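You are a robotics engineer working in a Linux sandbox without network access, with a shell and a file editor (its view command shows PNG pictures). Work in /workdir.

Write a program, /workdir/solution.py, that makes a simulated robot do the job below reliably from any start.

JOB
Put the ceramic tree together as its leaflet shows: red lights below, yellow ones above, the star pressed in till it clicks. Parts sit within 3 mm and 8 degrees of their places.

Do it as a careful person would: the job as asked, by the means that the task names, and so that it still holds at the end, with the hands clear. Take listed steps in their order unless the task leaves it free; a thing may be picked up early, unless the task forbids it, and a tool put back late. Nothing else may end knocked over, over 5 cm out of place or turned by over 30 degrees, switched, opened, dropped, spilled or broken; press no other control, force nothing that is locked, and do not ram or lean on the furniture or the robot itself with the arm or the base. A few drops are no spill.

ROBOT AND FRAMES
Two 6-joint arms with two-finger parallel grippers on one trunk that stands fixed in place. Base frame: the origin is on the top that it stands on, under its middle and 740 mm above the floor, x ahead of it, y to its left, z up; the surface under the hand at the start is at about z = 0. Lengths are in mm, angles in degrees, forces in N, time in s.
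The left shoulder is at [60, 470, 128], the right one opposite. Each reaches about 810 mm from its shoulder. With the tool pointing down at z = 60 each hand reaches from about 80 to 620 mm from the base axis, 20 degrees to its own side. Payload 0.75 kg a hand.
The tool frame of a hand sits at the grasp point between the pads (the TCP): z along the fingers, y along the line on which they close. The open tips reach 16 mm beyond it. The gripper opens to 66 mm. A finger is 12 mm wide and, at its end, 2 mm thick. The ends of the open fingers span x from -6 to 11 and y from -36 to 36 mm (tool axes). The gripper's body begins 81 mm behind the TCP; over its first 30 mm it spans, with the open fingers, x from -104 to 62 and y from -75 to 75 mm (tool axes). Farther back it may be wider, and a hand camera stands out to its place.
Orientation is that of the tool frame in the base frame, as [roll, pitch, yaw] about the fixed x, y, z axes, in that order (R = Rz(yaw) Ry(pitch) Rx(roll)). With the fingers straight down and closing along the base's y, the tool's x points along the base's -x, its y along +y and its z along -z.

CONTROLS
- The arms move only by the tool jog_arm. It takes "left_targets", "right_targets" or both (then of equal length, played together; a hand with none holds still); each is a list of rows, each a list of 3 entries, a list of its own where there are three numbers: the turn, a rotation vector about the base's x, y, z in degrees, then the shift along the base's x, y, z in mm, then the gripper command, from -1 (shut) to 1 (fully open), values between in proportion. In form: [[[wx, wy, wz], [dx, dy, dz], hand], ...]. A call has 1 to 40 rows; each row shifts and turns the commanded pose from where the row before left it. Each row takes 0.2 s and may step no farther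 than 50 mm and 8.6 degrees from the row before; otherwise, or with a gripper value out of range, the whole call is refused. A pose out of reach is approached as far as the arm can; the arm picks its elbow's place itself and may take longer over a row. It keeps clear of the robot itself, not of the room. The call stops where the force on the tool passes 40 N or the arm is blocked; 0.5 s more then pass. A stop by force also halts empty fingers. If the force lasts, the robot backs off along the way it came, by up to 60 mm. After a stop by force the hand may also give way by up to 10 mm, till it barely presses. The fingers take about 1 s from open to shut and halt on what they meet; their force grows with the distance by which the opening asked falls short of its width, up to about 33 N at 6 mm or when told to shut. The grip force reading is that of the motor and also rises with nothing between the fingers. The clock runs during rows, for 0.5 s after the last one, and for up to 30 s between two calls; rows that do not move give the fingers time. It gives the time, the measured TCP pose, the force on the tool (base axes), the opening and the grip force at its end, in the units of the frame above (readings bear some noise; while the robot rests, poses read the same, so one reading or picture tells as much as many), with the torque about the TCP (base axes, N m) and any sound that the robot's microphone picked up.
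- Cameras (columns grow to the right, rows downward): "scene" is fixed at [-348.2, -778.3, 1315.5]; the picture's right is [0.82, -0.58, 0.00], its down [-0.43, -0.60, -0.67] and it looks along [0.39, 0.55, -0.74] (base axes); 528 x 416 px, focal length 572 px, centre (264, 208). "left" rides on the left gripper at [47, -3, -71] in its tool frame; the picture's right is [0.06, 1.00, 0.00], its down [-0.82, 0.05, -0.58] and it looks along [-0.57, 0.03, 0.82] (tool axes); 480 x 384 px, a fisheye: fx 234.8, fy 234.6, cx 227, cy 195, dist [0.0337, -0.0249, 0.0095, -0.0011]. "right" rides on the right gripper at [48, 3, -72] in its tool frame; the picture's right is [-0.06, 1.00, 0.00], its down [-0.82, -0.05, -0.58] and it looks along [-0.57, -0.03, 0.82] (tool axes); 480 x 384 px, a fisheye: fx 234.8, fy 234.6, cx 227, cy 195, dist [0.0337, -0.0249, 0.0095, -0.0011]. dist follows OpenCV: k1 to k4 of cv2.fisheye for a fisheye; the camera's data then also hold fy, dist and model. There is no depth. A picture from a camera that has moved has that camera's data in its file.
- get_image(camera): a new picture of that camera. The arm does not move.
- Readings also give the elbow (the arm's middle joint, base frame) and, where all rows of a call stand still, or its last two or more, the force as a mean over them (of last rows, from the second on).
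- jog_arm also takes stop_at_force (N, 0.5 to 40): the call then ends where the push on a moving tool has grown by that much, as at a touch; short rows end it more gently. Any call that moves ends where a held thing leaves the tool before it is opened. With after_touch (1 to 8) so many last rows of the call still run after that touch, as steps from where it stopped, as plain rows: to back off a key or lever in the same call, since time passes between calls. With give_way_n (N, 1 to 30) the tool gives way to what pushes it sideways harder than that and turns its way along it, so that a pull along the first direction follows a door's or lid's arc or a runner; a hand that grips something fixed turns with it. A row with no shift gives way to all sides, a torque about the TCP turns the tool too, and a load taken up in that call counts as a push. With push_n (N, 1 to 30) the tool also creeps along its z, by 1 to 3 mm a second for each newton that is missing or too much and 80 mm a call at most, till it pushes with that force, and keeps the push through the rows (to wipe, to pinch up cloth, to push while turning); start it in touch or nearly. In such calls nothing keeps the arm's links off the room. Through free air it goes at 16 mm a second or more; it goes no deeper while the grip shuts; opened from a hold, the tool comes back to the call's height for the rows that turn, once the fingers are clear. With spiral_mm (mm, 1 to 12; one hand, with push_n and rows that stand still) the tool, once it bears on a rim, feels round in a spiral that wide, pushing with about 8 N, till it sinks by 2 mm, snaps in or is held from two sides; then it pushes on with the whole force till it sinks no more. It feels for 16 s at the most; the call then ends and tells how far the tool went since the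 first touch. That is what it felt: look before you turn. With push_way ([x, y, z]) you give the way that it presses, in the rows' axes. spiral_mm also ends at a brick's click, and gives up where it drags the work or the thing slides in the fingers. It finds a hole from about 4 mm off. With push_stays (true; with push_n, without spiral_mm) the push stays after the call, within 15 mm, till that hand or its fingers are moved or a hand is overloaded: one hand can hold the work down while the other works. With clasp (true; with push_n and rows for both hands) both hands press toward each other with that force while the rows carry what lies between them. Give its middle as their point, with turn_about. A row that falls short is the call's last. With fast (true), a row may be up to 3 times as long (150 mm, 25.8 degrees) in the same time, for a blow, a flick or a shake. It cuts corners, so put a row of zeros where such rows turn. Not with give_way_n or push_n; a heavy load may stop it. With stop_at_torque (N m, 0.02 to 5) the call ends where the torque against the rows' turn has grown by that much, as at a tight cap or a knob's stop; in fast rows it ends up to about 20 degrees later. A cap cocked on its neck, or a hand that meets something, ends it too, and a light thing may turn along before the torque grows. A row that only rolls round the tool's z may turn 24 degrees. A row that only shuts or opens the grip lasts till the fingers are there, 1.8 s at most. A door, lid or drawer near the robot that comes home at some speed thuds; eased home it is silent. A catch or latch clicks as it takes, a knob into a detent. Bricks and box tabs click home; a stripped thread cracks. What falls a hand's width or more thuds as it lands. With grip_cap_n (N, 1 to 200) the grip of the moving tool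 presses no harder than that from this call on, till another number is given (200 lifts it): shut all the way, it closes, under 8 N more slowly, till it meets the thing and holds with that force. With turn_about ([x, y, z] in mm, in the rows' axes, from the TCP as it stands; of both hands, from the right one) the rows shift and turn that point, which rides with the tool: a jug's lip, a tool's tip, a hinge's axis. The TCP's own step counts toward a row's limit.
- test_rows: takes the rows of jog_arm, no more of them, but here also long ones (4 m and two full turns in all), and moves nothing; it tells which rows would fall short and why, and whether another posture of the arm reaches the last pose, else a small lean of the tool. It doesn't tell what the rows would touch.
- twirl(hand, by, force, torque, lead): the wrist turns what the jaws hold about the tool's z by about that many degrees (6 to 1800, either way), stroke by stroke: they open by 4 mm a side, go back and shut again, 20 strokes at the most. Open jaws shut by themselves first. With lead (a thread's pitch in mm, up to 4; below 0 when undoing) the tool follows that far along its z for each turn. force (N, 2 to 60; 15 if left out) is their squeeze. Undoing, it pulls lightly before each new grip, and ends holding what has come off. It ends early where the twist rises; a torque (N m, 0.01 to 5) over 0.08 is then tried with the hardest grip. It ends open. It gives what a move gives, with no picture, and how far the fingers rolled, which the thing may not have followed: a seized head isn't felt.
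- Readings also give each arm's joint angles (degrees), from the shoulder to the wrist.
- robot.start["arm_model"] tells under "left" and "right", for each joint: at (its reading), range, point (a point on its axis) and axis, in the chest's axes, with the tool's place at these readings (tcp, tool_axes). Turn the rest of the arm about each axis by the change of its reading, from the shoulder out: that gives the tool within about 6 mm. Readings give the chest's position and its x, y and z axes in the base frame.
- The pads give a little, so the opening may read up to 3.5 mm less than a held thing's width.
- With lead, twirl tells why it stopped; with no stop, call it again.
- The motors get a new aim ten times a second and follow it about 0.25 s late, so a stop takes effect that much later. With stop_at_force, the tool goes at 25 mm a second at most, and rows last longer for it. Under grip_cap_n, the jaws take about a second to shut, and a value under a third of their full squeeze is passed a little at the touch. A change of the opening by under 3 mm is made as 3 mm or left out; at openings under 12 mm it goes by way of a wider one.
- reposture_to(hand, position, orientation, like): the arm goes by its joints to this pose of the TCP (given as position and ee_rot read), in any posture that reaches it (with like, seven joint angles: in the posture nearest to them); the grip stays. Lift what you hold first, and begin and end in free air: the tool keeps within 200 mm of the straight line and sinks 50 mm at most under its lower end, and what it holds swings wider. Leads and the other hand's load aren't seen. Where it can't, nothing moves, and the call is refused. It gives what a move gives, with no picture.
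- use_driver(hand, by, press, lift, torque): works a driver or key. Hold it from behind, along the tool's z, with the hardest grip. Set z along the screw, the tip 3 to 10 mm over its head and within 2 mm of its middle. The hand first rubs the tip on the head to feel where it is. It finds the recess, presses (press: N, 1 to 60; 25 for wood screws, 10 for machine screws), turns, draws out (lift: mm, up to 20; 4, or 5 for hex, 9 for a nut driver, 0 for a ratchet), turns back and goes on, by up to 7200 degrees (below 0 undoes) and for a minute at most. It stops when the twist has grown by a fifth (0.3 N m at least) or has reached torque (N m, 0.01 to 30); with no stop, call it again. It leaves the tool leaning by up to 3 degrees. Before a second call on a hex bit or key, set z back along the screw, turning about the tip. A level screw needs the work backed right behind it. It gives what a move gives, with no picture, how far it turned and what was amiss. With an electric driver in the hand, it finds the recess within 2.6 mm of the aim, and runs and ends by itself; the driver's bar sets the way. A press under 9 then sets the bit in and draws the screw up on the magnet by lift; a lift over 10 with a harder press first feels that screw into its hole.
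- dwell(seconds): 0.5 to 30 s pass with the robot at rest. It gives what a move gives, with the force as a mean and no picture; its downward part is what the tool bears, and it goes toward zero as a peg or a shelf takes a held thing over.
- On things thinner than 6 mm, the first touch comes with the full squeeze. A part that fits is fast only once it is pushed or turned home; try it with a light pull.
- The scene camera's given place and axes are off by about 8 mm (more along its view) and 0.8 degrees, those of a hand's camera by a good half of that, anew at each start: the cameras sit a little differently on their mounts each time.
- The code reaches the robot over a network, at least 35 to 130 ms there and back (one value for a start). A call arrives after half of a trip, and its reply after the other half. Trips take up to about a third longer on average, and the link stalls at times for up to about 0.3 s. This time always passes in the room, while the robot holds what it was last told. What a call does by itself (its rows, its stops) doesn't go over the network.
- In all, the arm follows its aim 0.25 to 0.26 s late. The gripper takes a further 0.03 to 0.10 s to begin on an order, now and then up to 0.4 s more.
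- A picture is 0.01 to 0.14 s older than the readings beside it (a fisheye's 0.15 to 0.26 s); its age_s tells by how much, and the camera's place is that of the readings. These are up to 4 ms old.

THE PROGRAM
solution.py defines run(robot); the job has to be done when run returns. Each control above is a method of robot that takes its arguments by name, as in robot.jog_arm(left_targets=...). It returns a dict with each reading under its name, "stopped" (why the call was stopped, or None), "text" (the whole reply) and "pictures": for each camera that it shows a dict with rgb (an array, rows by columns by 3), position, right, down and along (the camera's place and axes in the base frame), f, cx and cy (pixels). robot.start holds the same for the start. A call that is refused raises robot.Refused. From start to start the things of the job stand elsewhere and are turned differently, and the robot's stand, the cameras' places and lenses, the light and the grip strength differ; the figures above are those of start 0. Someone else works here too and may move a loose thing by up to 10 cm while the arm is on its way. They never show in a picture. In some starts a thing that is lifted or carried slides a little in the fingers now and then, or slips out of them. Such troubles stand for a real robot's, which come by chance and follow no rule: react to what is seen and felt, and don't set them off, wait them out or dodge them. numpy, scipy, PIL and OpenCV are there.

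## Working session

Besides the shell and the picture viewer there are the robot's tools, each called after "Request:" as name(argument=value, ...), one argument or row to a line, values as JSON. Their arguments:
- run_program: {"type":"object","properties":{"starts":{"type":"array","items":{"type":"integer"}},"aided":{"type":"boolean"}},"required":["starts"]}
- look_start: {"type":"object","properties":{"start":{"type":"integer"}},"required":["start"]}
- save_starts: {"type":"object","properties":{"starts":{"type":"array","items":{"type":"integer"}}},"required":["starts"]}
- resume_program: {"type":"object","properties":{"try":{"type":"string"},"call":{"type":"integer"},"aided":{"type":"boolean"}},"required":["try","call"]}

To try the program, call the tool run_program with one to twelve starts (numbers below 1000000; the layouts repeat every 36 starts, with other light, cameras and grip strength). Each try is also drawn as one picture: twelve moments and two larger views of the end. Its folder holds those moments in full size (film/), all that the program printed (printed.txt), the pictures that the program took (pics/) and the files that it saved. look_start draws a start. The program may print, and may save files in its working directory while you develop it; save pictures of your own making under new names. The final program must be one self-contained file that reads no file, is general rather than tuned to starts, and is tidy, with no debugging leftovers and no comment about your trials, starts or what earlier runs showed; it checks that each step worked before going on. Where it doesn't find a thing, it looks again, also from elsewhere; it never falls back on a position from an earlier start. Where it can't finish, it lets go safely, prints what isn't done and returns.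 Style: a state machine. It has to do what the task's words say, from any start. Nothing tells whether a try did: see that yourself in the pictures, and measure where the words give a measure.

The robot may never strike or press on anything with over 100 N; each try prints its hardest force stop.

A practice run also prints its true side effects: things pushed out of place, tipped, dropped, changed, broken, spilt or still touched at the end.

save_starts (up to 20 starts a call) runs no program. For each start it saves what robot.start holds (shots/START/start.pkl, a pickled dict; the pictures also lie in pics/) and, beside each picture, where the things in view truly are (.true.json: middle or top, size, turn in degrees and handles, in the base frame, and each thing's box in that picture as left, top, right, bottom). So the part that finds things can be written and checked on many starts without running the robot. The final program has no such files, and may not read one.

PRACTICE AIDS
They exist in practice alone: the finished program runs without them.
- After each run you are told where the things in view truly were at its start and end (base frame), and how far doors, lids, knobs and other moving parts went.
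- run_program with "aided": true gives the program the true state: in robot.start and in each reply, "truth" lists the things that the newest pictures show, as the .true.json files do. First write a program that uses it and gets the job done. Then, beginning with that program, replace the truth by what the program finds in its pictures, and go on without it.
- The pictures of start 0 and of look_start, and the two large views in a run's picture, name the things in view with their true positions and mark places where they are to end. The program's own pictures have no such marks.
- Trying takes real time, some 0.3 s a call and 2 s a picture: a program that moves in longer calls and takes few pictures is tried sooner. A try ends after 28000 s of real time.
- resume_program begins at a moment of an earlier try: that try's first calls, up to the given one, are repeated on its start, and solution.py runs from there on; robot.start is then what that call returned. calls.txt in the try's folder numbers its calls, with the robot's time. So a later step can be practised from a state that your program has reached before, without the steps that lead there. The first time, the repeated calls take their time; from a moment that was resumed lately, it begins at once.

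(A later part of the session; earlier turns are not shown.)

```bash
cd /workdir && ls && wc -l src/*.py && cat mk.sh && cat src/a_geometry.py src/b_shapes.py
```

```text
__pycache__
a1.py
a2.py
a3.py
a4.py
a5.py
a6.py
a7.py
a8.py
a9.py
b1.py
b2.py
b3.py
b4.py
b5.py
ba1.py
ba2.py
c1.py
c2.py
c3.py
cache.py
cal1.py
cal2.py
cal3.py
chain.py
data.py
dev.py
e1.py
e2.py
e3.py
e4.py
e5.py
e6.py
e7.py
e8.py
e9.py
ed.py
fake1.py
fing1.py
geo1.py
geo2.py
geo3.py
kin.py
lib0.py
lib1.py
m1.py
m2.py
m3.py
m4.py
m5.py
m6.py
mk.sh
montage.py
off.py
p1.py
p2.py
p3.py
pics
plan36.py
plot.py
r1.py
r2.py
r3.py
r4.py
r5.py
r6.py
r7.py
r8.py
r9.py
rec.py
replay.py
runs
shots
sm.sh
solution.py
src
src_v1
src_v2
src_v3
start0
summ.py
t1.py
t2.py
t3.py
t4.py
tl.py
tmp
tools_view.py
tr.sh
vis0.py
x1.py
x2.py
x3.py
  200 src/a_geometry.py
  152 src/b_shapes.py
  204 src/c_vision.py
  241 src/d_finding.py
  218 src/e_arm.py
  129 src/f_room.py
  205 src/g_planner.py
  516 src/h_job.py
 1865 total
#!/bin/bash
# mk.sh [extra.py]: development build
cd /workdir; cat src/[a-h]_*.py rec.py $1 > solution.py; python3 -m py_compile solution.py
"""Put the ceramic tree together: large tier, red lights, medium tier, yellow lights, small tier, star.

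Lengths are in mm and angles in degrees. A pose is a 4 x 4 matrix in the base frame unless its
name says otherwise. A part's own frame has its origin under its middle and z along its axis.
"""
from typing import NamedTuple

import cv2
import numpy as np
from scipy.ndimage import gaussian_filter1d, median_filter
from scipy.spatial.transform import Rotation


# ---------------------------------------------------------------------------------- geometry

def turn(axis, degrees):
    """Pose, or array of poses, that turns about the axis 0, 1 or 2."""
    angle = np.radians(np.asarray(degrees, float))
    i, j = (axis + 1) % 3, (axis + 2) % 3
    result = np.zeros(angle.shape + (4, 4))
    result[..., axis, axis] = result[..., 3, 3] = 1
    result[..., i, i] = result[..., j, j] = np.cos(angle)
    result[..., j, i] = np.sin(angle)
    result[..., i, j] = -np.sin(angle)
    return result


def shift(x=0.0, y=0.0, z=0.0):
    result = np.eye(4)
    result[:3, 3] = x, y, z
    return result


def nudge(step):
    """Pose, or array of poses, from a shift and a rotation vector."""
    step = np.asarray(step, float)
    result = np.zeros(step.shape[:-1] + (4, 4))
    result[..., :3, :3] = Rotation.from_rotvec(step[..., 3:], degrees=True).as_matrix()
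    result[..., :3, 3], result[..., 3, 3] = step[..., :3], 1
    return result


def twist(pose):
    """Shift and rotation vector of a pose, or of an array of poses."""
    spin = Rotation.from_matrix(pose[..., :3, :3]).as_rotvec(degrees=True)
    return np.concatenate([pose[..., :3, 3], spin], -1)


inverse = np.linalg.inv


def carry(pose, points):
    """The points, given in the pose's frame, in the outer frame."""
    return np.asarray(points, float) @ np.swapaxes(pose[..., :3, :3], -1, -2) + (
        pose[:3, 3] if pose.ndim == 2 else pose[..., None, :3, 3])


def length(vectors):
    return np.linalg.norm(vectors, axis=-1)


def unit(vectors):
    return vectors / (length(vectors)[..., None] + 1e-12)


def heading(vector):
    return np.degrees(np.arctan2(vector[1], vector[0]))


def lean(pose):
    """Angle between the pose's z and the vertical."""
    return np.degrees(np.arccos(np.clip(pose[2, 2], -1, 1)))


def wrap(angle, period=360.0):
    return (angle + period / 2) % period - period / 2


def ring(radius, z, count, first=0.0):
    angle = np.radians(first + np.arange(count) * 360 / count)
    return np.c_[radius * np.cos(angle), radius * np.sin(angle), np.full(count, float(z))]


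def between(start, end, count):
    return np.linspace(np.asarray(start, float), np.asarray(end, float), count)


def upright(pose, z=None):
    """The pose stood plumb, with its heading kept."""
    x, y, height = pose[:3, 3]
    return shift(x, y, height if z is None else z) @ turn(2, heading(pose[:, 0]))


def hand_down(yaw, tilt=0.0):
    """Tool pointing down, its camera looking toward yaw; a tilt lowers the camera's side."""
    return turn(2, yaw) @ turn(1, 180 - np.asarray(tilt, float))


# -------------------------------------------------------------------------------- kinematics

SHOULDERS = {"left": np.array([60.0, 470.0, 128.3]), "right": np.array([60.0, -470.0, 128.3])}
ELBOW_OFFSET, UPPER_ARM, FOREARM, HAND = 60.0, 300.0, 300.0, 200.0
JOINT_MIN = np.array([-150, -60, 30, -125, 14, -168])
JOINT_MAX = np.array([150, 67, 168, 125, 120, 168])


def links(side, joints):
    """Poses of the elbow, the wrist and the tool for one or many sets of joint angles."""
    q = np.moveaxis(np.asarray(joints, float), -1, 0)
    elbow = shift(*SHOULDERS[side]) @ turn(2, q[0]) @ turn(1, q[1]) @ shift(ELBOW_OFFSET, 0, UPPER_ARM)
    wrist = elbow @ turn(1, q[2]) @ shift(z=FOREARM)
    return elbow, wrist, wrist @ turn(2, q[3]) @ turn(1, q[4]) @ turn(2, q[5]) @ shift(z=HAND)


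def forward(side, joints):
    return links(side, joints)[2]


def backward(side, tool):
    """Joint angles, elbow up, for one or many tool poses; the arm is stretched where they are too far."""
    x, y, z = np.moveaxis(tool[..., :3, 3] - HAND * tool[..., :3, 2] - SHOULDERS[side], -1, 0)
    upper, bend = np.hypot(ELBOW_OFFSET, UPPER_ARM), np.arctan2(ELBOW_OFFSET, UPPER_ARM)
    cosine = (x * x + y * y + z * z - upper ** 2 - FOREARM ** 2) / (2 * upper * FOREARM)
    fold = np.arccos(np.clip(cosine, -1, 1))
    rise = np.arctan2(np.hypot(x, y), z) - np.arctan2(FOREARM * np.sin(fold), upper + FOREARM * np.cos(fold))
    q1, q2, q3 = np.degrees([np.arctan2(y, x), rise - bend, fold + bend])
    rest = turn(1, -q2 - q3) @ turn(2, -q1) @ tool
    wrist = np.degrees([np.arctan2(rest[..., 1, 2], rest[..., 0, 2]),
                        np.arccos(np.clip(rest[..., 2, 2], -1, 1)),
                        np.arctan2(rest[..., 2, 1], -rest[..., 2, 0])])
    return np.stack([q1, q2, q3, *wrist], -1)


def strain(joints):
    """A cost for coming near the joints' limits; it is infinite beyond them."""
    margin = np.minimum(joints - JOINT_MIN, JOINT_MAX - joints)
    return np.where(margin.min(-1) < 0, np.inf, np.square(np.maximum(1 - margin / 15, 0)).sum(-1))


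class Calibration:
    """How far each arm's shoulder (five values), joints (six) and fingers (five) lie from their readings.

    It is learnt from sightings of landmarks: parts that stand plumb at a known height.
    """

    SPREAD = np.array([5, 2, 1, 0.2, 0.4, 0.7, 0.5, 0.5, 2.2, 2.0, 2.5, 0.35, 0.25, 0.4, 0.07, 0.07])
    SIGHTING_FLOOR = np.diag(np.square([0.15, 0.15, 0.25, 0.1, 0.1, 0.1]))

    def __init__(self):
        self.errors = {side: np.zeros(len(self.SPREAD)) for side in SHOULDERS}
        self.sightings = {side: [] for side in SHOULDERS}
        self.landmarks = []

    @staticmethod
    def end_errors(side, errors):
        shoulder = shift(*SHOULDERS[side]) @ nudge(np.r_[errors[:5], 0]) @ shift(*-SHOULDERS[side])
        return shoulder, nudge(np.r_[errors[11:], 0])

    def tool_at(self, side, joints, errors=None):
        errors = self.errors[side] if errors is None else errors
        shoulder, fingers = self.end_errors(side, errors)
        return shoulder @ forward(side, joints + errors[5:11]) @ fingers

    def joints_for(self, side, tool):
        shoulder, fingers = self.end_errors(side, self.errors[side])
        return backward(side, inverse(shoulder) @ tool @ inverse(fingers)) - self.errors[side][5:11]

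    def add_landmark(self, pose):
        self.landmarks.append(pose)
        return len(self.landmarks) - 1

    def add_sighting(self, side, joints, landmark, in_tool, information):
        weight = np.linalg.cholesky(inverse(inverse(information + 1e-4 * np.eye(6)) + self.SIGHTING_FLOOR)).T
        self.sightings[side].append((joints, landmark, inverse(in_tool), weight))

    def solve(self):
        count = len(self.SPREAD)
        seen = {side: [np.array(column) for column in zip(*rows)] for side, rows in self.sightings.items() if rows}

        def unpack(x):
            moves = np.zeros((len(self.landmarks), 6))
            moves[:, [0, 1, 5]] = x[2 * count:].reshape(-1, 3)
            return dict(zip(SHOULDERS, x[:2 * count].reshape(2, -1))), np.array(self.landmarks) @ nudge(moves)

        def misfit(x):
            errors, landmarks = unpack(x)
            terms = [error / self.SPREAD for error in errors.values()] + [x[2 * count:] / 100]
            for side, (joints, index, tool_seen, weight) in seen.items():
                gap = twist(tool_seen @ inverse(self.tool_at(side, joints, errors[side])) @ landmarks[index])
                terms.append(weight @ gap[..., None])
            return np.concatenate([term.ravel() for term in terms])

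        x = np.concatenate([*self.errors.values(), np.zeros(3 * len(self.landmarks))])
        for tolerance in (40, 8, 3):
            error = misfit(x)
            slopes = np.stack([misfit(x + 1e-3 * axis) - error for axis in np.eye(len(x))], 1) / 1e-3
            trust = np.r_[np.ones(len(x)), 1 / (1 + (error[len(x):] / tolerance) ** 2)]
            x = x - np.linalg.solve(slopes.T * trust @ slopes, slopes.T * trust @ error)
        self.errors, landmarks = unpack(x)
        self.landmarks = list(landmarks)


# ------------------------------------------------------------------------------------ shapes
# Every shape tells which of its edges a camera at `eye` (in the shape's frame) can see, as
# points with tangents, and how such an edge looks in a picture.

TENON_WIDTH, TENON_HEIGHT, STEM_LENGTH = 34.0, 15.0, 10.0
STAR_SHOULDER = 50.5  # height at which fingers 20 mm apart meet the star from above
PADS, FINGERTIPS = np.array([(4.5, 0.0, 12.5), (4.2, 0.0, 16.3)])  # their middles, in the tool's frame


class Grip(NamedTuple):
    """How a part is held."""

    width: float
    spare: float  # how much wider the fingers open for it
    standing: float  # height of the fingertips when it stands
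    step: float  # the turns about its axis that give the same hold
    lying: float = 0.0  # place of the pads along its axis when it lies


def lathe(*profile):
    return np.concatenate([ring(radius, z, 32) for radius, z in profile])


class Scalloped:
    """A round ceramic part with scalloped rims, a top to hold it by and maybe four sockets.

    A rim is given by its phase in scallops, its radii near a tip and in a valley, and its height.
    The top is given by its radius and by the heights at which it begins and ends.
    """

    PLACES = np.array([0.09, 0.21, 0.35, 0.5, 0.65, 0.79, 0.91])

    def __init__(self, name, count, rims, top, sockets=np.zeros((0, 3)), white=False):
        self.name, self.count, self.rims, self.sockets = name, count, rims, sockets
        self.channel, self.look = ("white", "outward") if white else ("blue", "ridge")
        self.radius, self.platform, self.height = rims[0][1] + 3, top[1], top[2]
        self.square = top[0] > TENON_WIDTH / 2
        self.grip = Grip(TENON_WIDTH if self.square else 2 * top[0], 20, self.platform + 2.5, 90 if self.square else 15)
        self.middle = np.array([0, 0, 0.4 * self.height])
        self.core = np.array([(valley, z) for _, _, valley, z in rims] + [(top[0], top[1]), (top[0], top[2])])
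        outline = np.r_[[(self.radius - 2, 0), (self.radius, rims[0][3])], self.core[1:] + [3, 0]]
        outline = np.concatenate([between(lower, upper, 3) for lower, upper in zip(outline, outline[1:])])
        self.pieces = [lathe(lower, upper) for lower, upper in zip(outline, outline[1:])]
        self.hull = np.concatenate(self.pieces[:3] + self.pieces[3::3])[::3]
        self.profile = np.array([1, 0.71, 0.24, 0] if white else [1, 0.61, 0.18, 0])
        loops = [self.rim_points(*rim) for rim in rims]
        self.points = np.concatenate(loops)
        self.tangents = np.concatenate([-unit(np.gradient(loop.reshape(count, -1, 3), axis=1)).reshape(-1, 3)
                                        for loop in loops])

    def rim_points(self, phase, tip, valley, z):
        radius = np.tile(valley + (tip - valley) * np.r_[self.profile, self.profile[2::-1]], self.count)
        angle = 2 * np.pi * (np.arange(self.count)[:, None] + self.PLACES + phase).ravel() / self.count
        return np.c_[radius * np.cos(angle), radius * np.sin(angle), np.full(len(angle), float(z))]

    def edges(self, eye):
        sight = self.points[:, None] + unit(eye - self.points)[:, None] * np.arange(5, 80, 2.0)[:, None]
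        solid = np.interp(sight[..., 2], self.core[:, 1], self.core[:, 0], left=0, right=0)
        hidden = length(sight[..., :2]) < solid + 2 * (sight[..., 2] > self.points[:, None, 2] + 10)
        for socket in self.sockets:
            hidden |= (length(sight[..., :2] - socket[:2]) < 8.5) & (sight[..., 2] < socket[2] + 1)
        seen = ~hidden.any(1) | hidden.any(1).all()
        return self.points[seen], self.tangents[seen]


class Peg:
    """A small part on a stem, made of convex pieces and known by its silhouette.

    `range_error` is how much farther from the camera its tip lies in the hand than its fit tells.
    """

    def __init__(self, name, colour, area, pieces, look, middle, lying, spacing, grip, range_error):
        self.name, self.colour, self.area, self.grip = name, colour, area, grip
        self.pieces, self.look, self.spacing, self.range_error = pieces, look, spacing, range_error
        self.channel = "ruddy" if colour == "red" else "warm"
        self.hull = np.concatenate([piece[::1 + len(piece) // 40] for piece in pieces])
        self.middle = np.array([0.0, 0.0, middle])
        self.lying = lying
        self.height = max(piece[:, 2].max() for piece in pieces)
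        self.radius = max(piece[:, 0].max() for piece in pieces)

    def edges(self, eye):
        ahead = unit(self.middle - eye)
        right = unit(np.cross(ahead, np.eye(3)[np.abs(ahead).argmin()]))
        axes = np.c_[right, np.cross(ahead, right)] * length(self.middle - eye)

        def flat(points):
            return ((points - eye) @ axes / ((points - eye) @ ahead)[:, None]).astype(np.float32)

        hulls = [piece[cv2.convexHull(flat(piece), returnPoints=False).ravel()] for piece in self.pieces]
        points, tangents = [], []
        for hull in hulls:
            loop = np.r_[hull, hull[:1]]
            run = np.r_[0, np.cumsum(length(np.diff(flat(loop), axis=0)))]
            at = np.arange(0, run[-1], self.spacing)
            behind, here, beyond = (np.stack([np.interp((at + step) % run[-1], run, c) for c in loop.T], -1)
                                    for step in (-0.8, 0, 0.8))
            keep = length(flat(beyond) - flat(behind)) > 1.45
            for other in hulls:
                if other is not hull:
                    corners = flat(other)
                    keep &= np.array([cv2.pointPolygonTest(corners, p, True) < -0.8 for p in flat(here).tolist()])
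            points.append(here[keep])
            tangents.append(unit(beyond - behind)[keep])
        return np.concatenate(points), np.concatenate(tangents)


class Fingers:
    """The dark fingers as their own hand's camera sees them, in the tool's frame."""

    channel, look, middle = "dark", "outward", np.zeros(3)
    LINES = np.array([[(-23.9, 6.29, -48.3), (-0.8, -0.05, 17.0)], [(0.8, 0.08, 15.9), (8.9, 0.25, 16.3)],
                      [(8.4, 2.04, 16.6), (18.4, 23.1, -32.7)], [(9.9, 6.86, -43.3), (6.9, 5.73, -28.6)],
                      [(20.1, 7.93, -54.0), (12.7, 6.97, -46.0)], [(8.8, 7.85, -55.9), (20.4, 7.79, -56.0)]])
    COUNTS = (14, 4, 12, 4, 5, 6)

    def __init__(self, opening):
        self.lines = self.LINES + [0, opening / 2, 0]

    def edges(self, eye):
        points = np.concatenate([between(*line, n) for line, n in zip(self.lines, self.COUNTS)])
        tangents = np.repeat(unit(self.lines[:, 1] - self.lines[:, 0]), self.COUNTS, 0)
        return np.r_[points, points * [1, -1, 1]], np.r_[tangents, tangents * [-1, 1, -1]]


def star_points(radius, notch, thickness, height):
    """The five points of the star, each a convex piece."""
    kite = np.array([(0, 0), (notch, -36), (radius, 0), (notch, 36)])
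    pieces = []
    for angle in range(0, 360, 72):
        direction = np.radians(kite[:, 1] + angle)
        face = np.c_[kite[:, 0] * np.sin(direction), np.zeros(4), height + kite[:, 0] * np.cos(direction)]
        pieces.append(np.r_[face + [0, thickness / 2, 0], face - [0, thickness / 2, 0]])
    return pieces


STEM = lathe((1.2, 0), (2.45, 1.5), (2.45, STEM_LENGTH + 0.5))
BULB = lathe((5.45, 10), (5.6, 17), (5.85, 22), (5.25, 26), (3.4, 32), (0.6, 38.2))

BASE = Scalloped("base", 16, [(0, 66.5, 63.9, 8.6)], (21, 36, 51), white=True)
LARGE = Scalloped("large tier", 12, [(0, 90.5, 82.5, 8.85), (0.5, 70.1, 63.85, 21.4), (0, 48.5, 44.65, 38.5)],
                  (21, 50, 65), sockets=ring(79.5, 26.8, 4))
MEDIUM = Scalloped("medium tier", 12, [(0.5, 64.7, 58.95, 7.4), (0, 44.05, 40.3, 20.7), (0.5, 35.4, 33.2, 35.65)],
                   (21, 46, 61), sockets=ring(53.7, 25.5, 4, 45))
SMALL = Scalloped("small tier", 8, [(0, 38.55, 35.5, 8.2), (0.5, 32.0, 29.35, 21.2), (0, 21.95, 20.65, 36.0)],
                  (10, 48, 60), sockets=np.array([[0, 0, 59.4]]))
RED, YELLOW = (Peg(colour + " light", colour, (55, 400), [BULB, STEM], "outward", 21, shift(z=5.6) @ turn(1, 89), 1.3,
                   Grip(11, 11, 12.5, 15, 19), 2.0) for colour in ("red", "yellow"))
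STAR = Peg("star", "yellow", (400, 1200), [lathe((6.55, 10), (6.55, 18.2)), STEM] + star_points(22.5, 10.2, 6.5, 34.3),
           "either", 32, shift(z=8.4) @ turn(1, 94) @ turn(2, 90), 1.8, Grip(42.8, 12, 30, 180, 41.2), 3.2)
```

```bash
cd /workdir && cat src/e_arm.py src/f_room.py
```

```text
# --------------------------------------------------------------------------------------- arm

class Trouble(Exception):
    """A step has not gone as planned."""


class Gone(Trouble):
    """A loose part is not to be found at its place."""


def read_pose(reply, side):
    pose = shift(*reply[side + "_position"])
    pose[:3, :3] = Rotation.from_euler("xyz", reply[side + "_ee_rot"], degrees=True).as_matrix()
    return pose


def paced(side, corners):
    """Joint angles, one set for each row, along the straight legs between these sets; slow at both ends."""
    dense = np.concatenate([between(a, b, 12) for a, b in zip(corners, corners[1:])])
    tools = forward(side, dense)
    strides = np.c_[length(np.diff(tools[:, :3, 3], axis=0)) / 28,
                    length(twist(tools[1:] @ inverse(tools[:-1]))[:, 3:]) / 5.5, np.abs(np.diff(dense, axis=0)) / 6]
    progress = np.r_[0, np.cumsum(strides.max(1) + 1e-9)]
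    times = np.linspace(0, 1, int(1.6 * progress[-1]) + 2)[1:]
    marks = progress[-1] * (times - 0.6 * np.sin(2 * np.pi * times) / (2 * np.pi))
    return np.stack([np.interp(marks, progress, angles) for angles in dense.T], -1)


class Arm:
    """One arm with its gripper and its camera.

    Friction lets each joint rest anywhere in a band about its aim, and the arm's weight draws the
    shoulder's band aside. `aim` is the reckoned aim of the joints; every reading corrects it.
    """

    PLAY = np.array([0.11, 0.65, 0.33, 0.11, 0.09, 0.17])
    SHOULDER_JOINT = np.eye(6)[1]
    TRIAL_SHIFTS = np.mgrid[-3:4, -3:4, -3:4].reshape(3, -1).T
    FULL_OPENING = 66.0

    def __init__(self, robot, side, calibration):
        self.robot, self.side, self.calibration = robot, side, calibration
        self.load, self.grip, self.clicks = None, 1.0, 0
        self.range_error = 0.0  # this hand's share of a held peg's range error, learnt from the pegs it has set
        self.take_reading(robot.start)
        self.aim = self.joints + self.band(self.joints)[0]
        picture = robot.start["pictures"][side]
        camera = shift(*picture["position"])
        camera[:3, :3] = Rotation.from_matrix(np.c_[picture["right"], picture["down"], picture["along"]]).as_matrix()
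        self.lens, self.white_balance = Lens(picture), np.ones(3)
        self.mount = inverse(read_pose(robot.start, side)) @ camera

    def take_reading(self, reply):
        self.joints = backward(self.side, read_pose(reply, self.side))
        self.opening = reply[self.side + "_opening"]
        self.clicks += any(sound in str(reply.get("heard")) for sound in ("click", "snap"))

    def tool_at(self, joints):
        return self.calibration.tool_at(self.side, joints)

    def joints_for(self, tool):
        return self.calibration.joints_for(self.side, tool)

    @property
    def tool(self):
        return self.tool_at(self.joints)

    # ----- the camera

    def look(self):
        return View(self, self.robot.get_image(camera=self.side)["pictures"][self.side]["rgb"])

    def adjust_camera(self, views):
        """Find the camera's true seat from the fingers in these views, and its colour cast from the table."""
        wood = np.concatenate([view.raw[:150][~view.mask[:150]] for view in views]) + 1.0
        wood = wood[wood[:, 0] > 60]
        blueness = wood[:, 2] / wood[:, 0]
        self.white_balance = 180 * WOOD / np.median(wood[blueness < np.percentile(blueness, 70)], 0)
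        fits = [Fit(view, Fingers(view.opening), view.tool, (4, 4, 6, 0.4, 0.4, 0.4), (24, 16, 10, 6, 3, 2),
                    self.lens.dark_corners) for view in views]
        self.mount = inverse(max(fits, key=lambda fit: fit.quality).in_camera)
        for view in views:
            view.develop()

    def behind_load(self):
        """Mask of what the load hides from the camera."""
        if self.load is None:
            return np.zeros(self.lens.size, bool)
        return grow(self.lens.silhouette(self.load.shape, inverse(self.mount) @ self.load.in_hand), 3)

    def would_see(self, tools, points):
        """The share of the points that the camera has in free sight from each of these tool poses."""
        pixels = self.lens.project(carry(inverse(tools @ self.mount), points))
        return self.lens.shows(pixels, self.lens.behind_fingers(self.mount, self.opening) | self.behind_load()).mean(-1)

    # ----- the joints

    def band(self, joints):
        """How far each joint's aim lies ahead of it on average, and by how much it may differ from that."""
        reach = length((links(self.side, joints)[1][:3, 3] - SHOULDERS[self.side])[:2])
        return (self.SHOULDER_JOINT * (0.95 - reach / 267),
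                self.PLAY + self.SHOULDER_JOINT * (max(reach, 270) - 400) / 870)

    def outcome(self, joints, aims):
        """Where the joints come to rest for one aim, or for each of several that lie close together."""
        ahead, play = self.band(aims.reshape(-1, 6)[0])
        return np.clip(joints, aims - ahead - play, aims - ahead + play)

    def order(self, control, **arguments):
        """Call one of the robot's controls for this arm, and check that it has run to its end."""
        try:
            reply = control(**arguments)
            self.take_reading(reply)
            reason = reply["stopped"]
        except self.robot.Refused as refusal:
            reason = refusal
        if reason:
            self.aim = self.joints
            raise Trouble(f"the {self.side} arm stopped: {reason}")

    def bend_elbow(self):
        """Leave a stretched posture by way of the joints, since rows may fold the elbow the wrong way from there."""
        if self.joints[2] > JOINT_MIN[2] + 2:
            return
        tool = forward(self.side, self.joints)
        tool = shift(*80 * unit(SHOULDERS[self.side][:2] - tool[:2, 3]), 20) @ tool
        like = list(self.robot.start[self.side + "_joint angles"])
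        like[1], like[3], like[5] = backward(self.side, tool)[[1, 2, 4]].tolist()
        self.order(self.robot.reposture_to, hand=self.side, position=tool[:3, 3].tolist(), like=like,
                   orientation=Rotation.from_matrix(tool[:3, :3]).as_euler("xyz", degrees=True).tolist())
        self.aim = self.joints
        if self.joints[2] < JOINT_MIN[2] + 2:
            raise Trouble(f"the {self.side} arm is still stretched")

    def jog(self, rows, rest):
        self.order(self.robot.jog_arm, **{self.side + "_targets": rows + [[[0, 0, 0], [0, 0, 0], self.grip]] * rest})

    def send(self, commands, trust=0.5):
        """Give one row for each commanded pose; `trust` is how far a short move's reading corrects the aim."""
        for first in range(0, len(commands), 38):
            start, expected, command, rows = self.joints, self.joints, forward(self.side, self.aim), []
            for wanted in commands[first:first + 38]:
                spin, move = twist(wanted @ inverse(command))[3:].round(1), (wanted - command)[:3, 3].round(1)
                rows.append([spin.tolist(), move.tolist(), self.grip])
                command = np.c_[(nudge(np.r_[0, 0, 0, spin]) @ command)[:, :3], command[:, 3] + np.r_[move, 0]]
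                expected = self.outcome(expected, backward(self.side, command))
            self.jog(rows, min(len(rows), 2))
            weight = np.minimum(trust * (1 + np.abs(self.joints - start) / 5), 1)
            self.aim = backward(self.side, command) + weight * (self.joints - expected)

    def set_opening(self, width):
        self.grip = float(np.clip(2 * width / self.FULL_OPENING - 1, -1, 1))
        self.jog([], 3)

    def follow(self, path):
        """Move through these joint angles, one set for each row, making up for the joints' play."""
        ahead, play = self.band(self.joints)
        edge, passed, aims = np.clip((self.aim - self.joints - ahead) / play, -1, 1), self.joints, []
        for joints in path:
            moving = np.abs(joints - passed) > 0.04
            edge, passed = np.where(moving, np.sign(joints - passed), edge), np.where(moving, joints, passed)
            ahead, play = self.band(joints)
            aims.append(joints + ahead + edge * play)
        self.send(forward(self.side, aims))

    def slide(self, tool):
        """Move the tool straight to this pose."""
        start = self.tool
        gap = twist(inverse(start) @ tool)
        corners = self.joints_for(start @ nudge(between(np.zeros(6), gap, 2 + int(length(gap[:3]) / 15))))
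        self.follow(paced(self.side, np.clip(corners, JOINT_MIN - 4, JOINT_MAX + 4)))

    def rise(self, height):
        self.slide(shift(z=height) @ self.tool)

    def ease_up(self, height):
        """Rise slowly, so that what the hand has tipped settles back without a jolt."""
        self.send([shift(z=z) @ forward(self.side, self.aim) for z in np.arange(0.6, height, 0.6)])

    def step_to(self, place, point, trust=0.5):
        """Bring this point of the tool to a near place by a plain shift, which the arm follows best."""
        command = forward(self.side, self.aim)
        best = wanted = place - carry(self.tool_at(self.outcome(self.joints, self.aim)), point)
        for pitch in (2, 0.6, 0.2):
            shifts = best + pitch * self.TRIAL_SHIFTS
            commands = command + nudge(np.c_[shifts, 0 * shifts]) - np.eye(4)
            reached = carry(self.tool_at(self.outcome(self.joints, backward(self.side, commands))), [point])[:, 0]
            costs = length((reached - place) * [1, 1, 0.5]) ** 2 + 0.01 * length(shifts - wanted) ** 2
            best = shifts[costs.argmin()]
        self.send([shift(*best) @ command], trust)

    def approach(self, tool, point, heights, across):
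        """Come down to the pose by way of these heights, till this point of the tool is that near to its place."""
        self.slide(shift(z=heights[0]) @ tool)
        place = carry(tool, point)
        for height in (*heights[1:], 0):
            self.step_to(place + (0, 0, height), point)
        for _ in range(4):
            if length((carry(self.tool, point) - place)[:2]) < across:
                return
            self.step_to(place, point)
        gap = length(carry(self.tool, point) - place)
        if gap > across + 3:
            raise Trouble(f"the {self.side} arm falls short by {gap:.0f} mm")

    def lower(self, tool, point, stride, firmness):
        """Step down to the pose, or till the hand is held up by `firmness` mm; tell how far it stays above."""
        place = carry(tool, point)
        aim = above = (carry(self.tool, point) - place)[2]
        while above > 0.7 and above - aim < firmness:
            aim = max(aim - stride, 0) if aim > 0.5 else aim - min(stride, 1.5)
            self.step_to(place + (0, 0, aim), point, trust=0)
            above = (carry(self.tool, point) - place)[2]
        if above - aim > 2.5:
            self.send([shift(z=above - aim - 1) @ forward(self.side, self.aim)], trust=0)
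        return above


# -------------------------------------------------------------------------------------- room

class Part:
    """A part of the tree, and what is known about it."""

    def __init__(self, shape, pose, seen_from=0.0):
        self.shape, self.pose, self.seen_from = shape, pose, seen_from
        self.in_hand = None  # its pose in the tool's frame while it is held
        self.askew = False  # whether that pose has been lost track of
        self.squared = False  # whether its pose tells which way its tenon faces
        self.mounted = shape is BASE
        self.failures, self.set_downs = 0, 0

    @property
    def middle(self):
        return carry(self.pose, self.shape.middle)

    @property
    def lies(self):
        return lean(self.pose) > 45


def cell_of(points):
    """Row and column of the cell under each point."""
    index = np.clip((points[..., :2] - CELLS[0, 0]) / CELL + 0.5, 0, np.array(CELLS.shape[:2]) - 1).astype(int)
    return index[..., 0], index[..., 1]


def footprint(points):
    corners = np.stack(cell_of(points)[::-1], -1).astype(np.int32)
    return cv2.fillConvexPoly(np.zeros(CELLS.shape[:2], np.uint8), cv2.convexHull(corners), 1) > 0


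class Room:
    """The parts, and the heights of everything else around them."""

    TIMBER_HEIGHT, CLUTTER_HEIGHT, LEAFLET_SLOPE, LEAFLET_HEIGHT = 18, 55, 2.0, 280
    NEAREST_LEAFLET, NEAREST_WALL = 470, 625

    def __init__(self):
        self.parts = []
        self.bare, self.timber = np.zeros((2,) + CELLS.shape[:2], bool)
        self.false_places = []
        self.wall = self.NEAREST_WALL

    def part(self, shape):
        return next((part for part in self.parts if part.shape is shape), None)

    def loose(self, shape):
        return [part for part in self.parts if part.shape is shape and not part.mounted and part.in_hand is None]

    def discard(self, part):
        """Forget a part that was seen wrongly, and take no blob there for one again."""
        if part in self.parts:
            self.parts.remove(part)
            self.false_places.append((part.shape, part.middle))

    def merge(self, part):
        """Forget the other sightings of this loose peg, which has just been measured."""
        ground = footprint(carry(part.pose, part.shape.hull))
        for other in self.loose(RED) + self.loose(YELLOW) + self.loose(STAR):
            if other is not part and (ground & footprint(carry(other.pose, other.shape.hull))).any():
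                self.parts.remove(other)

    def ground_of(self, part):
        """The cells under the part and around it."""
        return grow(footprint(carry(part.pose, part.shape.hull)), 5)

    def note(self, view):
        self.note_table(view)
        behind = np.zeros(view.lens.size, bool)
        for part in self.parts:
            if part.in_hand is None and (part.mounted or isinstance(part.shape, Scalloped)):
                behind |= view.silhouette(part.shape, part.pose)
        for shape in (RED, YELLOW, STAR):
            self.note_pegs(view, shape, grow(behind, 4))

    def note_table(self, view):
        near = length(CELLS - view.camera[:2, 3]) < 1.3 * view.camera[2, 3]
        _, table, timber = from_above(view, 0, grow(view.colour("table"), -1), view.colour("timber"))
        self.bare &= ~grow(grow(near & timber, -5), 4)
        self.bare |= near & grow(grow(table, -2), 2)
        self.timber |= near & timber

    def note_pegs(self, view, shape, behind):
        """Add the pegs of this shape that the view shows, and drop those whose place it shows empty."""
        unseen, eye = self.loose(shape), view.camera[:3, 3]
        for blob, place in peg_blobs(view, shape):
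            doubted = any(other is shape and length(place - at) < 20 for other, at in self.false_places)
            if doubted or behind[blob].mean() > 0.6 or place[1] < -330 or place[0] < -20:
                continue
            distance = length(place - eye)
            asides = {part: length(np.cross(part.middle - eye, unit(place - eye))) for part in self.loose(shape)}
            part = min(asides, key=asides.get, default=None)
            if part is None or asides[part] > 8 + 0.03 * max(distance, part.seen_from):
                part = Part(shape, None, np.inf)
                self.parts.append(part)
            if distance < 0.8 * part.seen_from:
                part.pose, part.seen_from = resting_guesses(view, shape, blob, place)[0], distance
            unseen = [other for other in unseen if other is not part]
        coloured = view.colour(shape.colour)
        for part in unseen:
            around = grow(view.silhouette(shape, part.pose), 4)
            in_sight = view.shows(view.project(part.middle[None])).all() and not (around & (view.mask | behind)).any()
            if in_sight and length(part.middle - eye) < 330 and coloured[around].mean() < 0.03:
                self.parts.remove(part)

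    def heights(self, without=None):
        """For every cell, the height of what stands on it."""
        x, y = np.moveaxis(CELLS, -1, 0)
        standing = [part for part in self.parts if part.in_hand is None]
        free = self.bare.copy()
        for part in standing:
            free |= self.ground_of(part)
        free = grow(grow(free, 3), -3)
        heights = np.where(free, 0, np.where(grow(self.timber, 3), self.TIMBER_HEIGHT, self.CLUTTER_HEIGHT))
        leaflet_foot = median_filter(np.where(free, x, self.NEAREST_LEAFLET).max(0), 21)
        heights = np.maximum(heights, np.minimum(self.LEAFLET_SLOPE * (x - leaflet_foot), self.LEAFLET_HEIGHT))
        self.wall = max([self.wall] + [part.pose[1, 3] + part.shape.radius + 10 for part in standing])
        heights[(y > self.wall) | (length(CELLS) < 30)] = 1000
        for shoulder in SHOULDERS.values():
            heights[length(CELLS - shoulder[:2]) < 50] = 160
        for part in standing:
            for piece in part.shape.pieces if part is not without else []:
                corners = carry(part.pose, piece)
                heights = np.maximum(heights, footprint(corners) * corners[:, 2].max())
        return heights.astype(np.float32)
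```

```bash
cd /workdir && cat src/g_planner.py
```

```text
# ---------------------------------------------------------------------------------- planning

HOVER = 45.0


def hand_points(opening):
    """Points on the outside of the hand, in the tool's frame."""
    fingers = [(x, side * (opening / 2 + thickness), 16 - back) for back in (0, 6, 13, 22, 34, 50, 72)
               for side in (-1, 1) for thickness in (0, 2 + 0.43 * back)
               for x in np.linspace(-1 - 0.36 * back, 9 + 0.2 * back, 3)]
    body = [(x, y, z) for z, count in ((-81, 7), (-111, 3))
            for x in np.linspace(-104, 62, count) for y in np.linspace(-75, 75, count)]
    camera = [(x, y, -60) for x in (30, 68) for y in (-22, 0, 22)]
    return np.array(fingers + body + camera)


def loaded_hand_points(arm):
    points = hand_points(arm.opening)
    return points if arm.load is None else np.r_[points, carry(arm.load.in_hand, arm.load.shape.hull)]


def swaying(arm, tools):
    """A cost for each tool pose in which a held tier leans, since it may swing in the fingers then."""
    if arm.load is None or isinstance(arm.load.shape, Peg):
        return np.zeros(len(tools))
    return 12 * (1 - (tools @ arm.load.in_hand)[:, 2, 2])


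def holds_of(part):
    """The tool's poses, in the part's frame, for taking it as it rests, and how awkward each one is."""
    grip = part.shape.grip
    if part.lies:
        foot = shift(*carry(part.pose, (0, 0, grip.lying))[:2], 1.5) @ turn(2, heading(part.pose[:, 2]))
        yaws, tilts = (0, 180), (-40, -30, -15, 0, 15, 30, 40, 50)
    else:
        foot = upright(part.pose) @ shift(z=grip.standing)
        yaws, tilts = np.arange(0, 360, grip.step), (-25, -12, 0, 12, 20, 30, 40)
    holds, costs = [], []
    for tilt in tilts:
        height = 5 * abs(np.sin(np.radians(tilt))) + 3.5 * np.cos(np.radians(tilt))
        holds += [inverse(part.pose) @ foot @ shift(z=height) @ hand_down(yaw, tilt) @ shift(*-PADS) for yaw in yaws]
        costs += [(tilt / (30 if tilt > 0 else 20)) ** 2 / 2] * len(yaws)
    return np.array(holds), np.array(costs)


class Way(NamedTuple):
    cost: float
    risk: float
    corners: np.ndarray
    path: np.ndarray


class Planner:
    """Chooses an arm's poses and ways by how near they come to its limits and to the things around."""

    MARGINS = ((0, 0), (2, 4), (5, 12), (9, 22))  # in cells sideways and in mm upward
    MARGIN_COSTS = np.array([10.0, 1.2, 0.3, 0.06])
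    AROUND_LINKS = np.array([(0, 0, -42), (45, 0, 0), (-45, 0, 0), (0, 45, 0), (0, -45, 0)])
    RELAY_COST, WORST_COST = 6.0, 45.0

    def __init__(self, room, without=None):
        heights = room.heights(without)
        free, base = heights == 0, room.part(BASE)
        if base:
            self.axis = base.pose[:2, 3]
            free &= length(CELLS - self.axis) > LARGE.radius + 20
        self.clearance = CELL * cv2.distanceTransform(free.astype(np.uint8), cv2.DIST_L2, 5)
        self.maps = np.dstack([cv2.dilate(heights + np.float32(rise) * (heights > 0), disc(cells))
                               for cells, rise in self.MARGINS])

    def crowding(self, arm, joints, points, sag=0.0):
        """A cost for each set of joint angles, from the arm's links and from these points of its tool."""
        elbow, wrist, _ = links(arm.side, joints)
        centres = np.concatenate([carry(elbow, [(-ELBOW_OFFSET, 0, 0), (0, 0, 0)]),
                                  between(elbow[:, :3, 3], wrist[:, :3, 3], 5)[1:].swapaxes(0, 1)], 1)
        points = np.concatenate([carry(arm.tool_at(joints), np.r_[points, self.AROUND_LINKS - [0, 0, 150]]),
                                 (centres[:, :, None] + self.AROUND_LINKS).reshape(len(joints), -1, 3)], 1)
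        return np.sqrt((self.maps[cell_of(points)] > points[..., 2:] - sag).sum(1)) @ self.MARGIN_COSTS

    def cost(self, arm, tools, points, sag=0.0):
        joints = arm.joints_for(tools)
        costs = strain(joints)
        possible = np.isfinite(costs)
        if possible.any():
            costs[possible] += self.crowding(arm, joints[possible], points, sag)
        return costs

    def visit(self, arm, shape, tools):
        """A cost for going down to each of these poses with the fingers just open around the shape."""
        points = hand_points(shape.grip.width + shape.grip.spare)
        return self.cost(arm, tools, points) + strain(arm.joints_for(shift(z=HOVER) @ tools))

    def pick(self, arm, part):
        """The arm's possible holds on the part, with their costs."""
        holds, costs = holds_of(part)
        costs = costs + self.visit(arm, part.shape, part.pose @ holds)
        return holds[np.isfinite(costs)], costs[np.isfinite(costs)]

    def place(self, arm, shape, poses, holds):
        """A cost for every pose (rows) and every hold (columns); a hand that points upward is shunned."""
        tools = poses[:, None] @ holds
        return self.visit(arm, shape, tools) + 4 * np.square(np.maximum(tools[..., 2, 2] + 0.6, 0))

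    def mounting(self, arm, shape, seats, holds):
        """As `place`, for seats on the tree.

        A peg's aim is the better the more steeply the camera looks down, unless it looks from over the tree's top.
        """
        costs = self.place(arm, shape, seats, holds)
        if isinstance(shape, Peg):
            eyes, radial = (holds @ arm.mount)[:, :3, 3], seats[:, None, :2, 3] - self.axis
            steepness = unit(eyes)[:, 2]
            inward = -((carry(seats, eyes) - seats[:, None, :3, 3])[..., :2] * radial).sum(-1) / (length(radial) + 5)
            costs += np.where(steepness > 0.3, 5 * (1 - steepness) ** 2, np.inf) + 8 * np.clip((inward - 12) / 30, 0, 1)
        return costs

    def direct(self, arm, part, seats, holds, costs):
        """The cost and the hold of the cheapest way for this arm to bring the part to one of its seats."""
        totals = costs + self.mounting(arm, part.shape, seats, holds).min(0)
        return totals.min(), holds[totals.argmin()]

    def free_spots(self, shape, arms):
        """Spots on the bare table with room for the shape, and within easy reach of the arms."""
        awkward = np.max([np.abs(length(CELLS - SHOULDERS[arm.side][:2]) - 420) for arm in arms], 0)
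        merit = np.minimum(self.clearance - shape.radius, 45) - np.maximum(awkward - 100, 0) / 3
        merit[(self.clearance < shape.radius + 6) | (CELLS[..., 0] < 110)] = -np.inf
        for _ in range(14):
            if merit.max() > -np.inf:
                spot = CELLS[np.unravel_index(merit.argmax(), merit.shape)]
                merit[length(CELLS - spot) < 35] = -np.inf
                yield spot

    def relay(self, giver, taker, part, seats, holds, costs):
        """The cost, the giver's hold and the resting pose of the cheapest way with a stop on the table."""
        shape = part.shape
        rest = shape.lying if part.lies else np.eye(4)
        rest = shift(*-carry(rest, shape.middle)[:2]) @ rest
        later_holds, later_costs = holds_of(Part(shape, rest))
        later_costs = later_costs + self.mounting(taker, shape, seats, later_holds).min(0)
        rests = np.array([shift(*spot) @ turn(2, yaw) @ rest
                          for spot in self.free_spots(shape, (giver, taker)) for yaw in range(0, 360, 20)])
        if not len(rests):
            return np.inf, None, None
        now, later = np.argsort(costs)[:8], np.argsort(later_costs)[:16]
        giving = costs[now] + self.place(giver, shape, rests, holds[now])
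        taking = later_costs[later] + self.place(taker, shape, rests, later_holds[later])
        room = self.clearance[cell_of(carry(rests, [shape.middle])[:, 0])] - shape.radius
        totals = giving.min(1) + taking.min(1) + 12 / room
        best = totals.argmin()
        return totals[best], holds[now][giving[best].argmin()], rests[best]

    def viewpoint(self, arm, points, distance, earlier=()):
        """The tool's pose for a slanting look at the points, unlike the earlier poses."""
        middle = points.mean(0)
        bearing, slant, aside, tilt = (grid.ravel() for grid in np.meshgrid(
            np.arange(0, 360, 20), (22, 35, 48), (-60, -30, 0, 30, 60), (-12, 0, 15, 30)))
        eyes = middle + distance * (turn(2, bearing) @ turn(1, -slant))[:, :3, 2]
        tools = hand_down(bearing + aside, tilt)
        tools[:, :3, 3] = eyes - tools[:, :3, :3] @ arm.mount[:3, 3]
        off_axis = np.degrees(np.arccos(((tools @ arm.mount)[:, :3, 2] * (middle - eyes) / distance).sum(1).clip(-1, 1)))
        sight = middle + (eyes - middle)[:, None] * np.linspace(0.15, 0.8, 12)[:, None]
        hidden = 1 - arm.would_see(tools, points)
        costs = (self.cost(arm, tools, loaded_hand_points(arm), sag=15) + swaying(arm, tools)
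                 + 6 * hidden + 10 * (hidden > 0.6) + 0.3 * ((slant - 35) / 13) ** 2 + 0.4 * (off_axis / 30) ** 2
                 + 3 * (self.maps[..., 1][cell_of(sight)] > sight[..., 2])[:, 2:].any(1)
                 + np.abs(arm.joints_for(tools) - arm.joints).max(1) / 150)
        for tool in earlier:
            costs += 4 * np.exp(-(length(eyes - carry(tool, arm.mount[:3, 3])) / (0.6 * distance)) ** 2)
        if costs.min() > 14 and distance < 450:
            return self.viewpoint(arm, points, distance + 50, earlier)
        return tools[costs.argmin()]

    def way(self, arm, tool):
        """Joint angles, one set for each row, to this pose: up as far as needed, across, and down.

        Where each such way comes near to something, its upper corners are varied till one is clear.
        """
        start, points = arm.tool, loaded_hand_points(arm)

        def judged(corners):
            corners = np.clip(corners, JOINT_MIN, JOINT_MAX)
            corners[0], corners[1:-1] = arm.joints, np.clip(corners[1:-1], JOINT_MIN + 6, JOINT_MAX - 6)
            path = paced(arm.side, corners)
            dense = between(np.r_[[arm.joints], path[:-1]], path, 3)[1:].reshape(-1, 6)
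            risk = self.crowding(arm, dense, points, sag=12).sum() + 0.05 * swaying(arm, arm.tool_at(dense)).sum()
            return Way(risk + 0.25 * len(path), risk, corners, path)

        def arch(rise):
            level = min(start[2, 3], tool[2, 3]) + rise
            up, down = (arm.joints_for(np.array([shift(z=share * max(level - pose[2, 3], 0)) @ pose
                                                 for share in (0, 0.5, 1)])) for pose in (start, tool))
            return np.r_[up, [(up[-1] + down[-1]) / 2], down[::-1]]

        best = min((judged(arch(rise)) for rise in (0, 25, 50, 80, 120, 170, 230)), key=lambda way: way.cost)
        dice = np.random.default_rng(0)
        for trial in range(300):
            if best.risk < 6:
                break
            change = dice.normal(0, (8, 8, 10, 18, 15, 20)) * dice.uniform(0.2, 1.3)
            bump = np.maximum(1 - np.abs(np.arange(7) - 2 - trial % 3) / 2, 0)
            best = min(best, judged(best.corners + bump[:, None] * change), key=lambda way: way.cost)
        NOTES.extend([f'[risk {best.risk:.0f}]'] * int(best.risk > 12))
        return best.path
```

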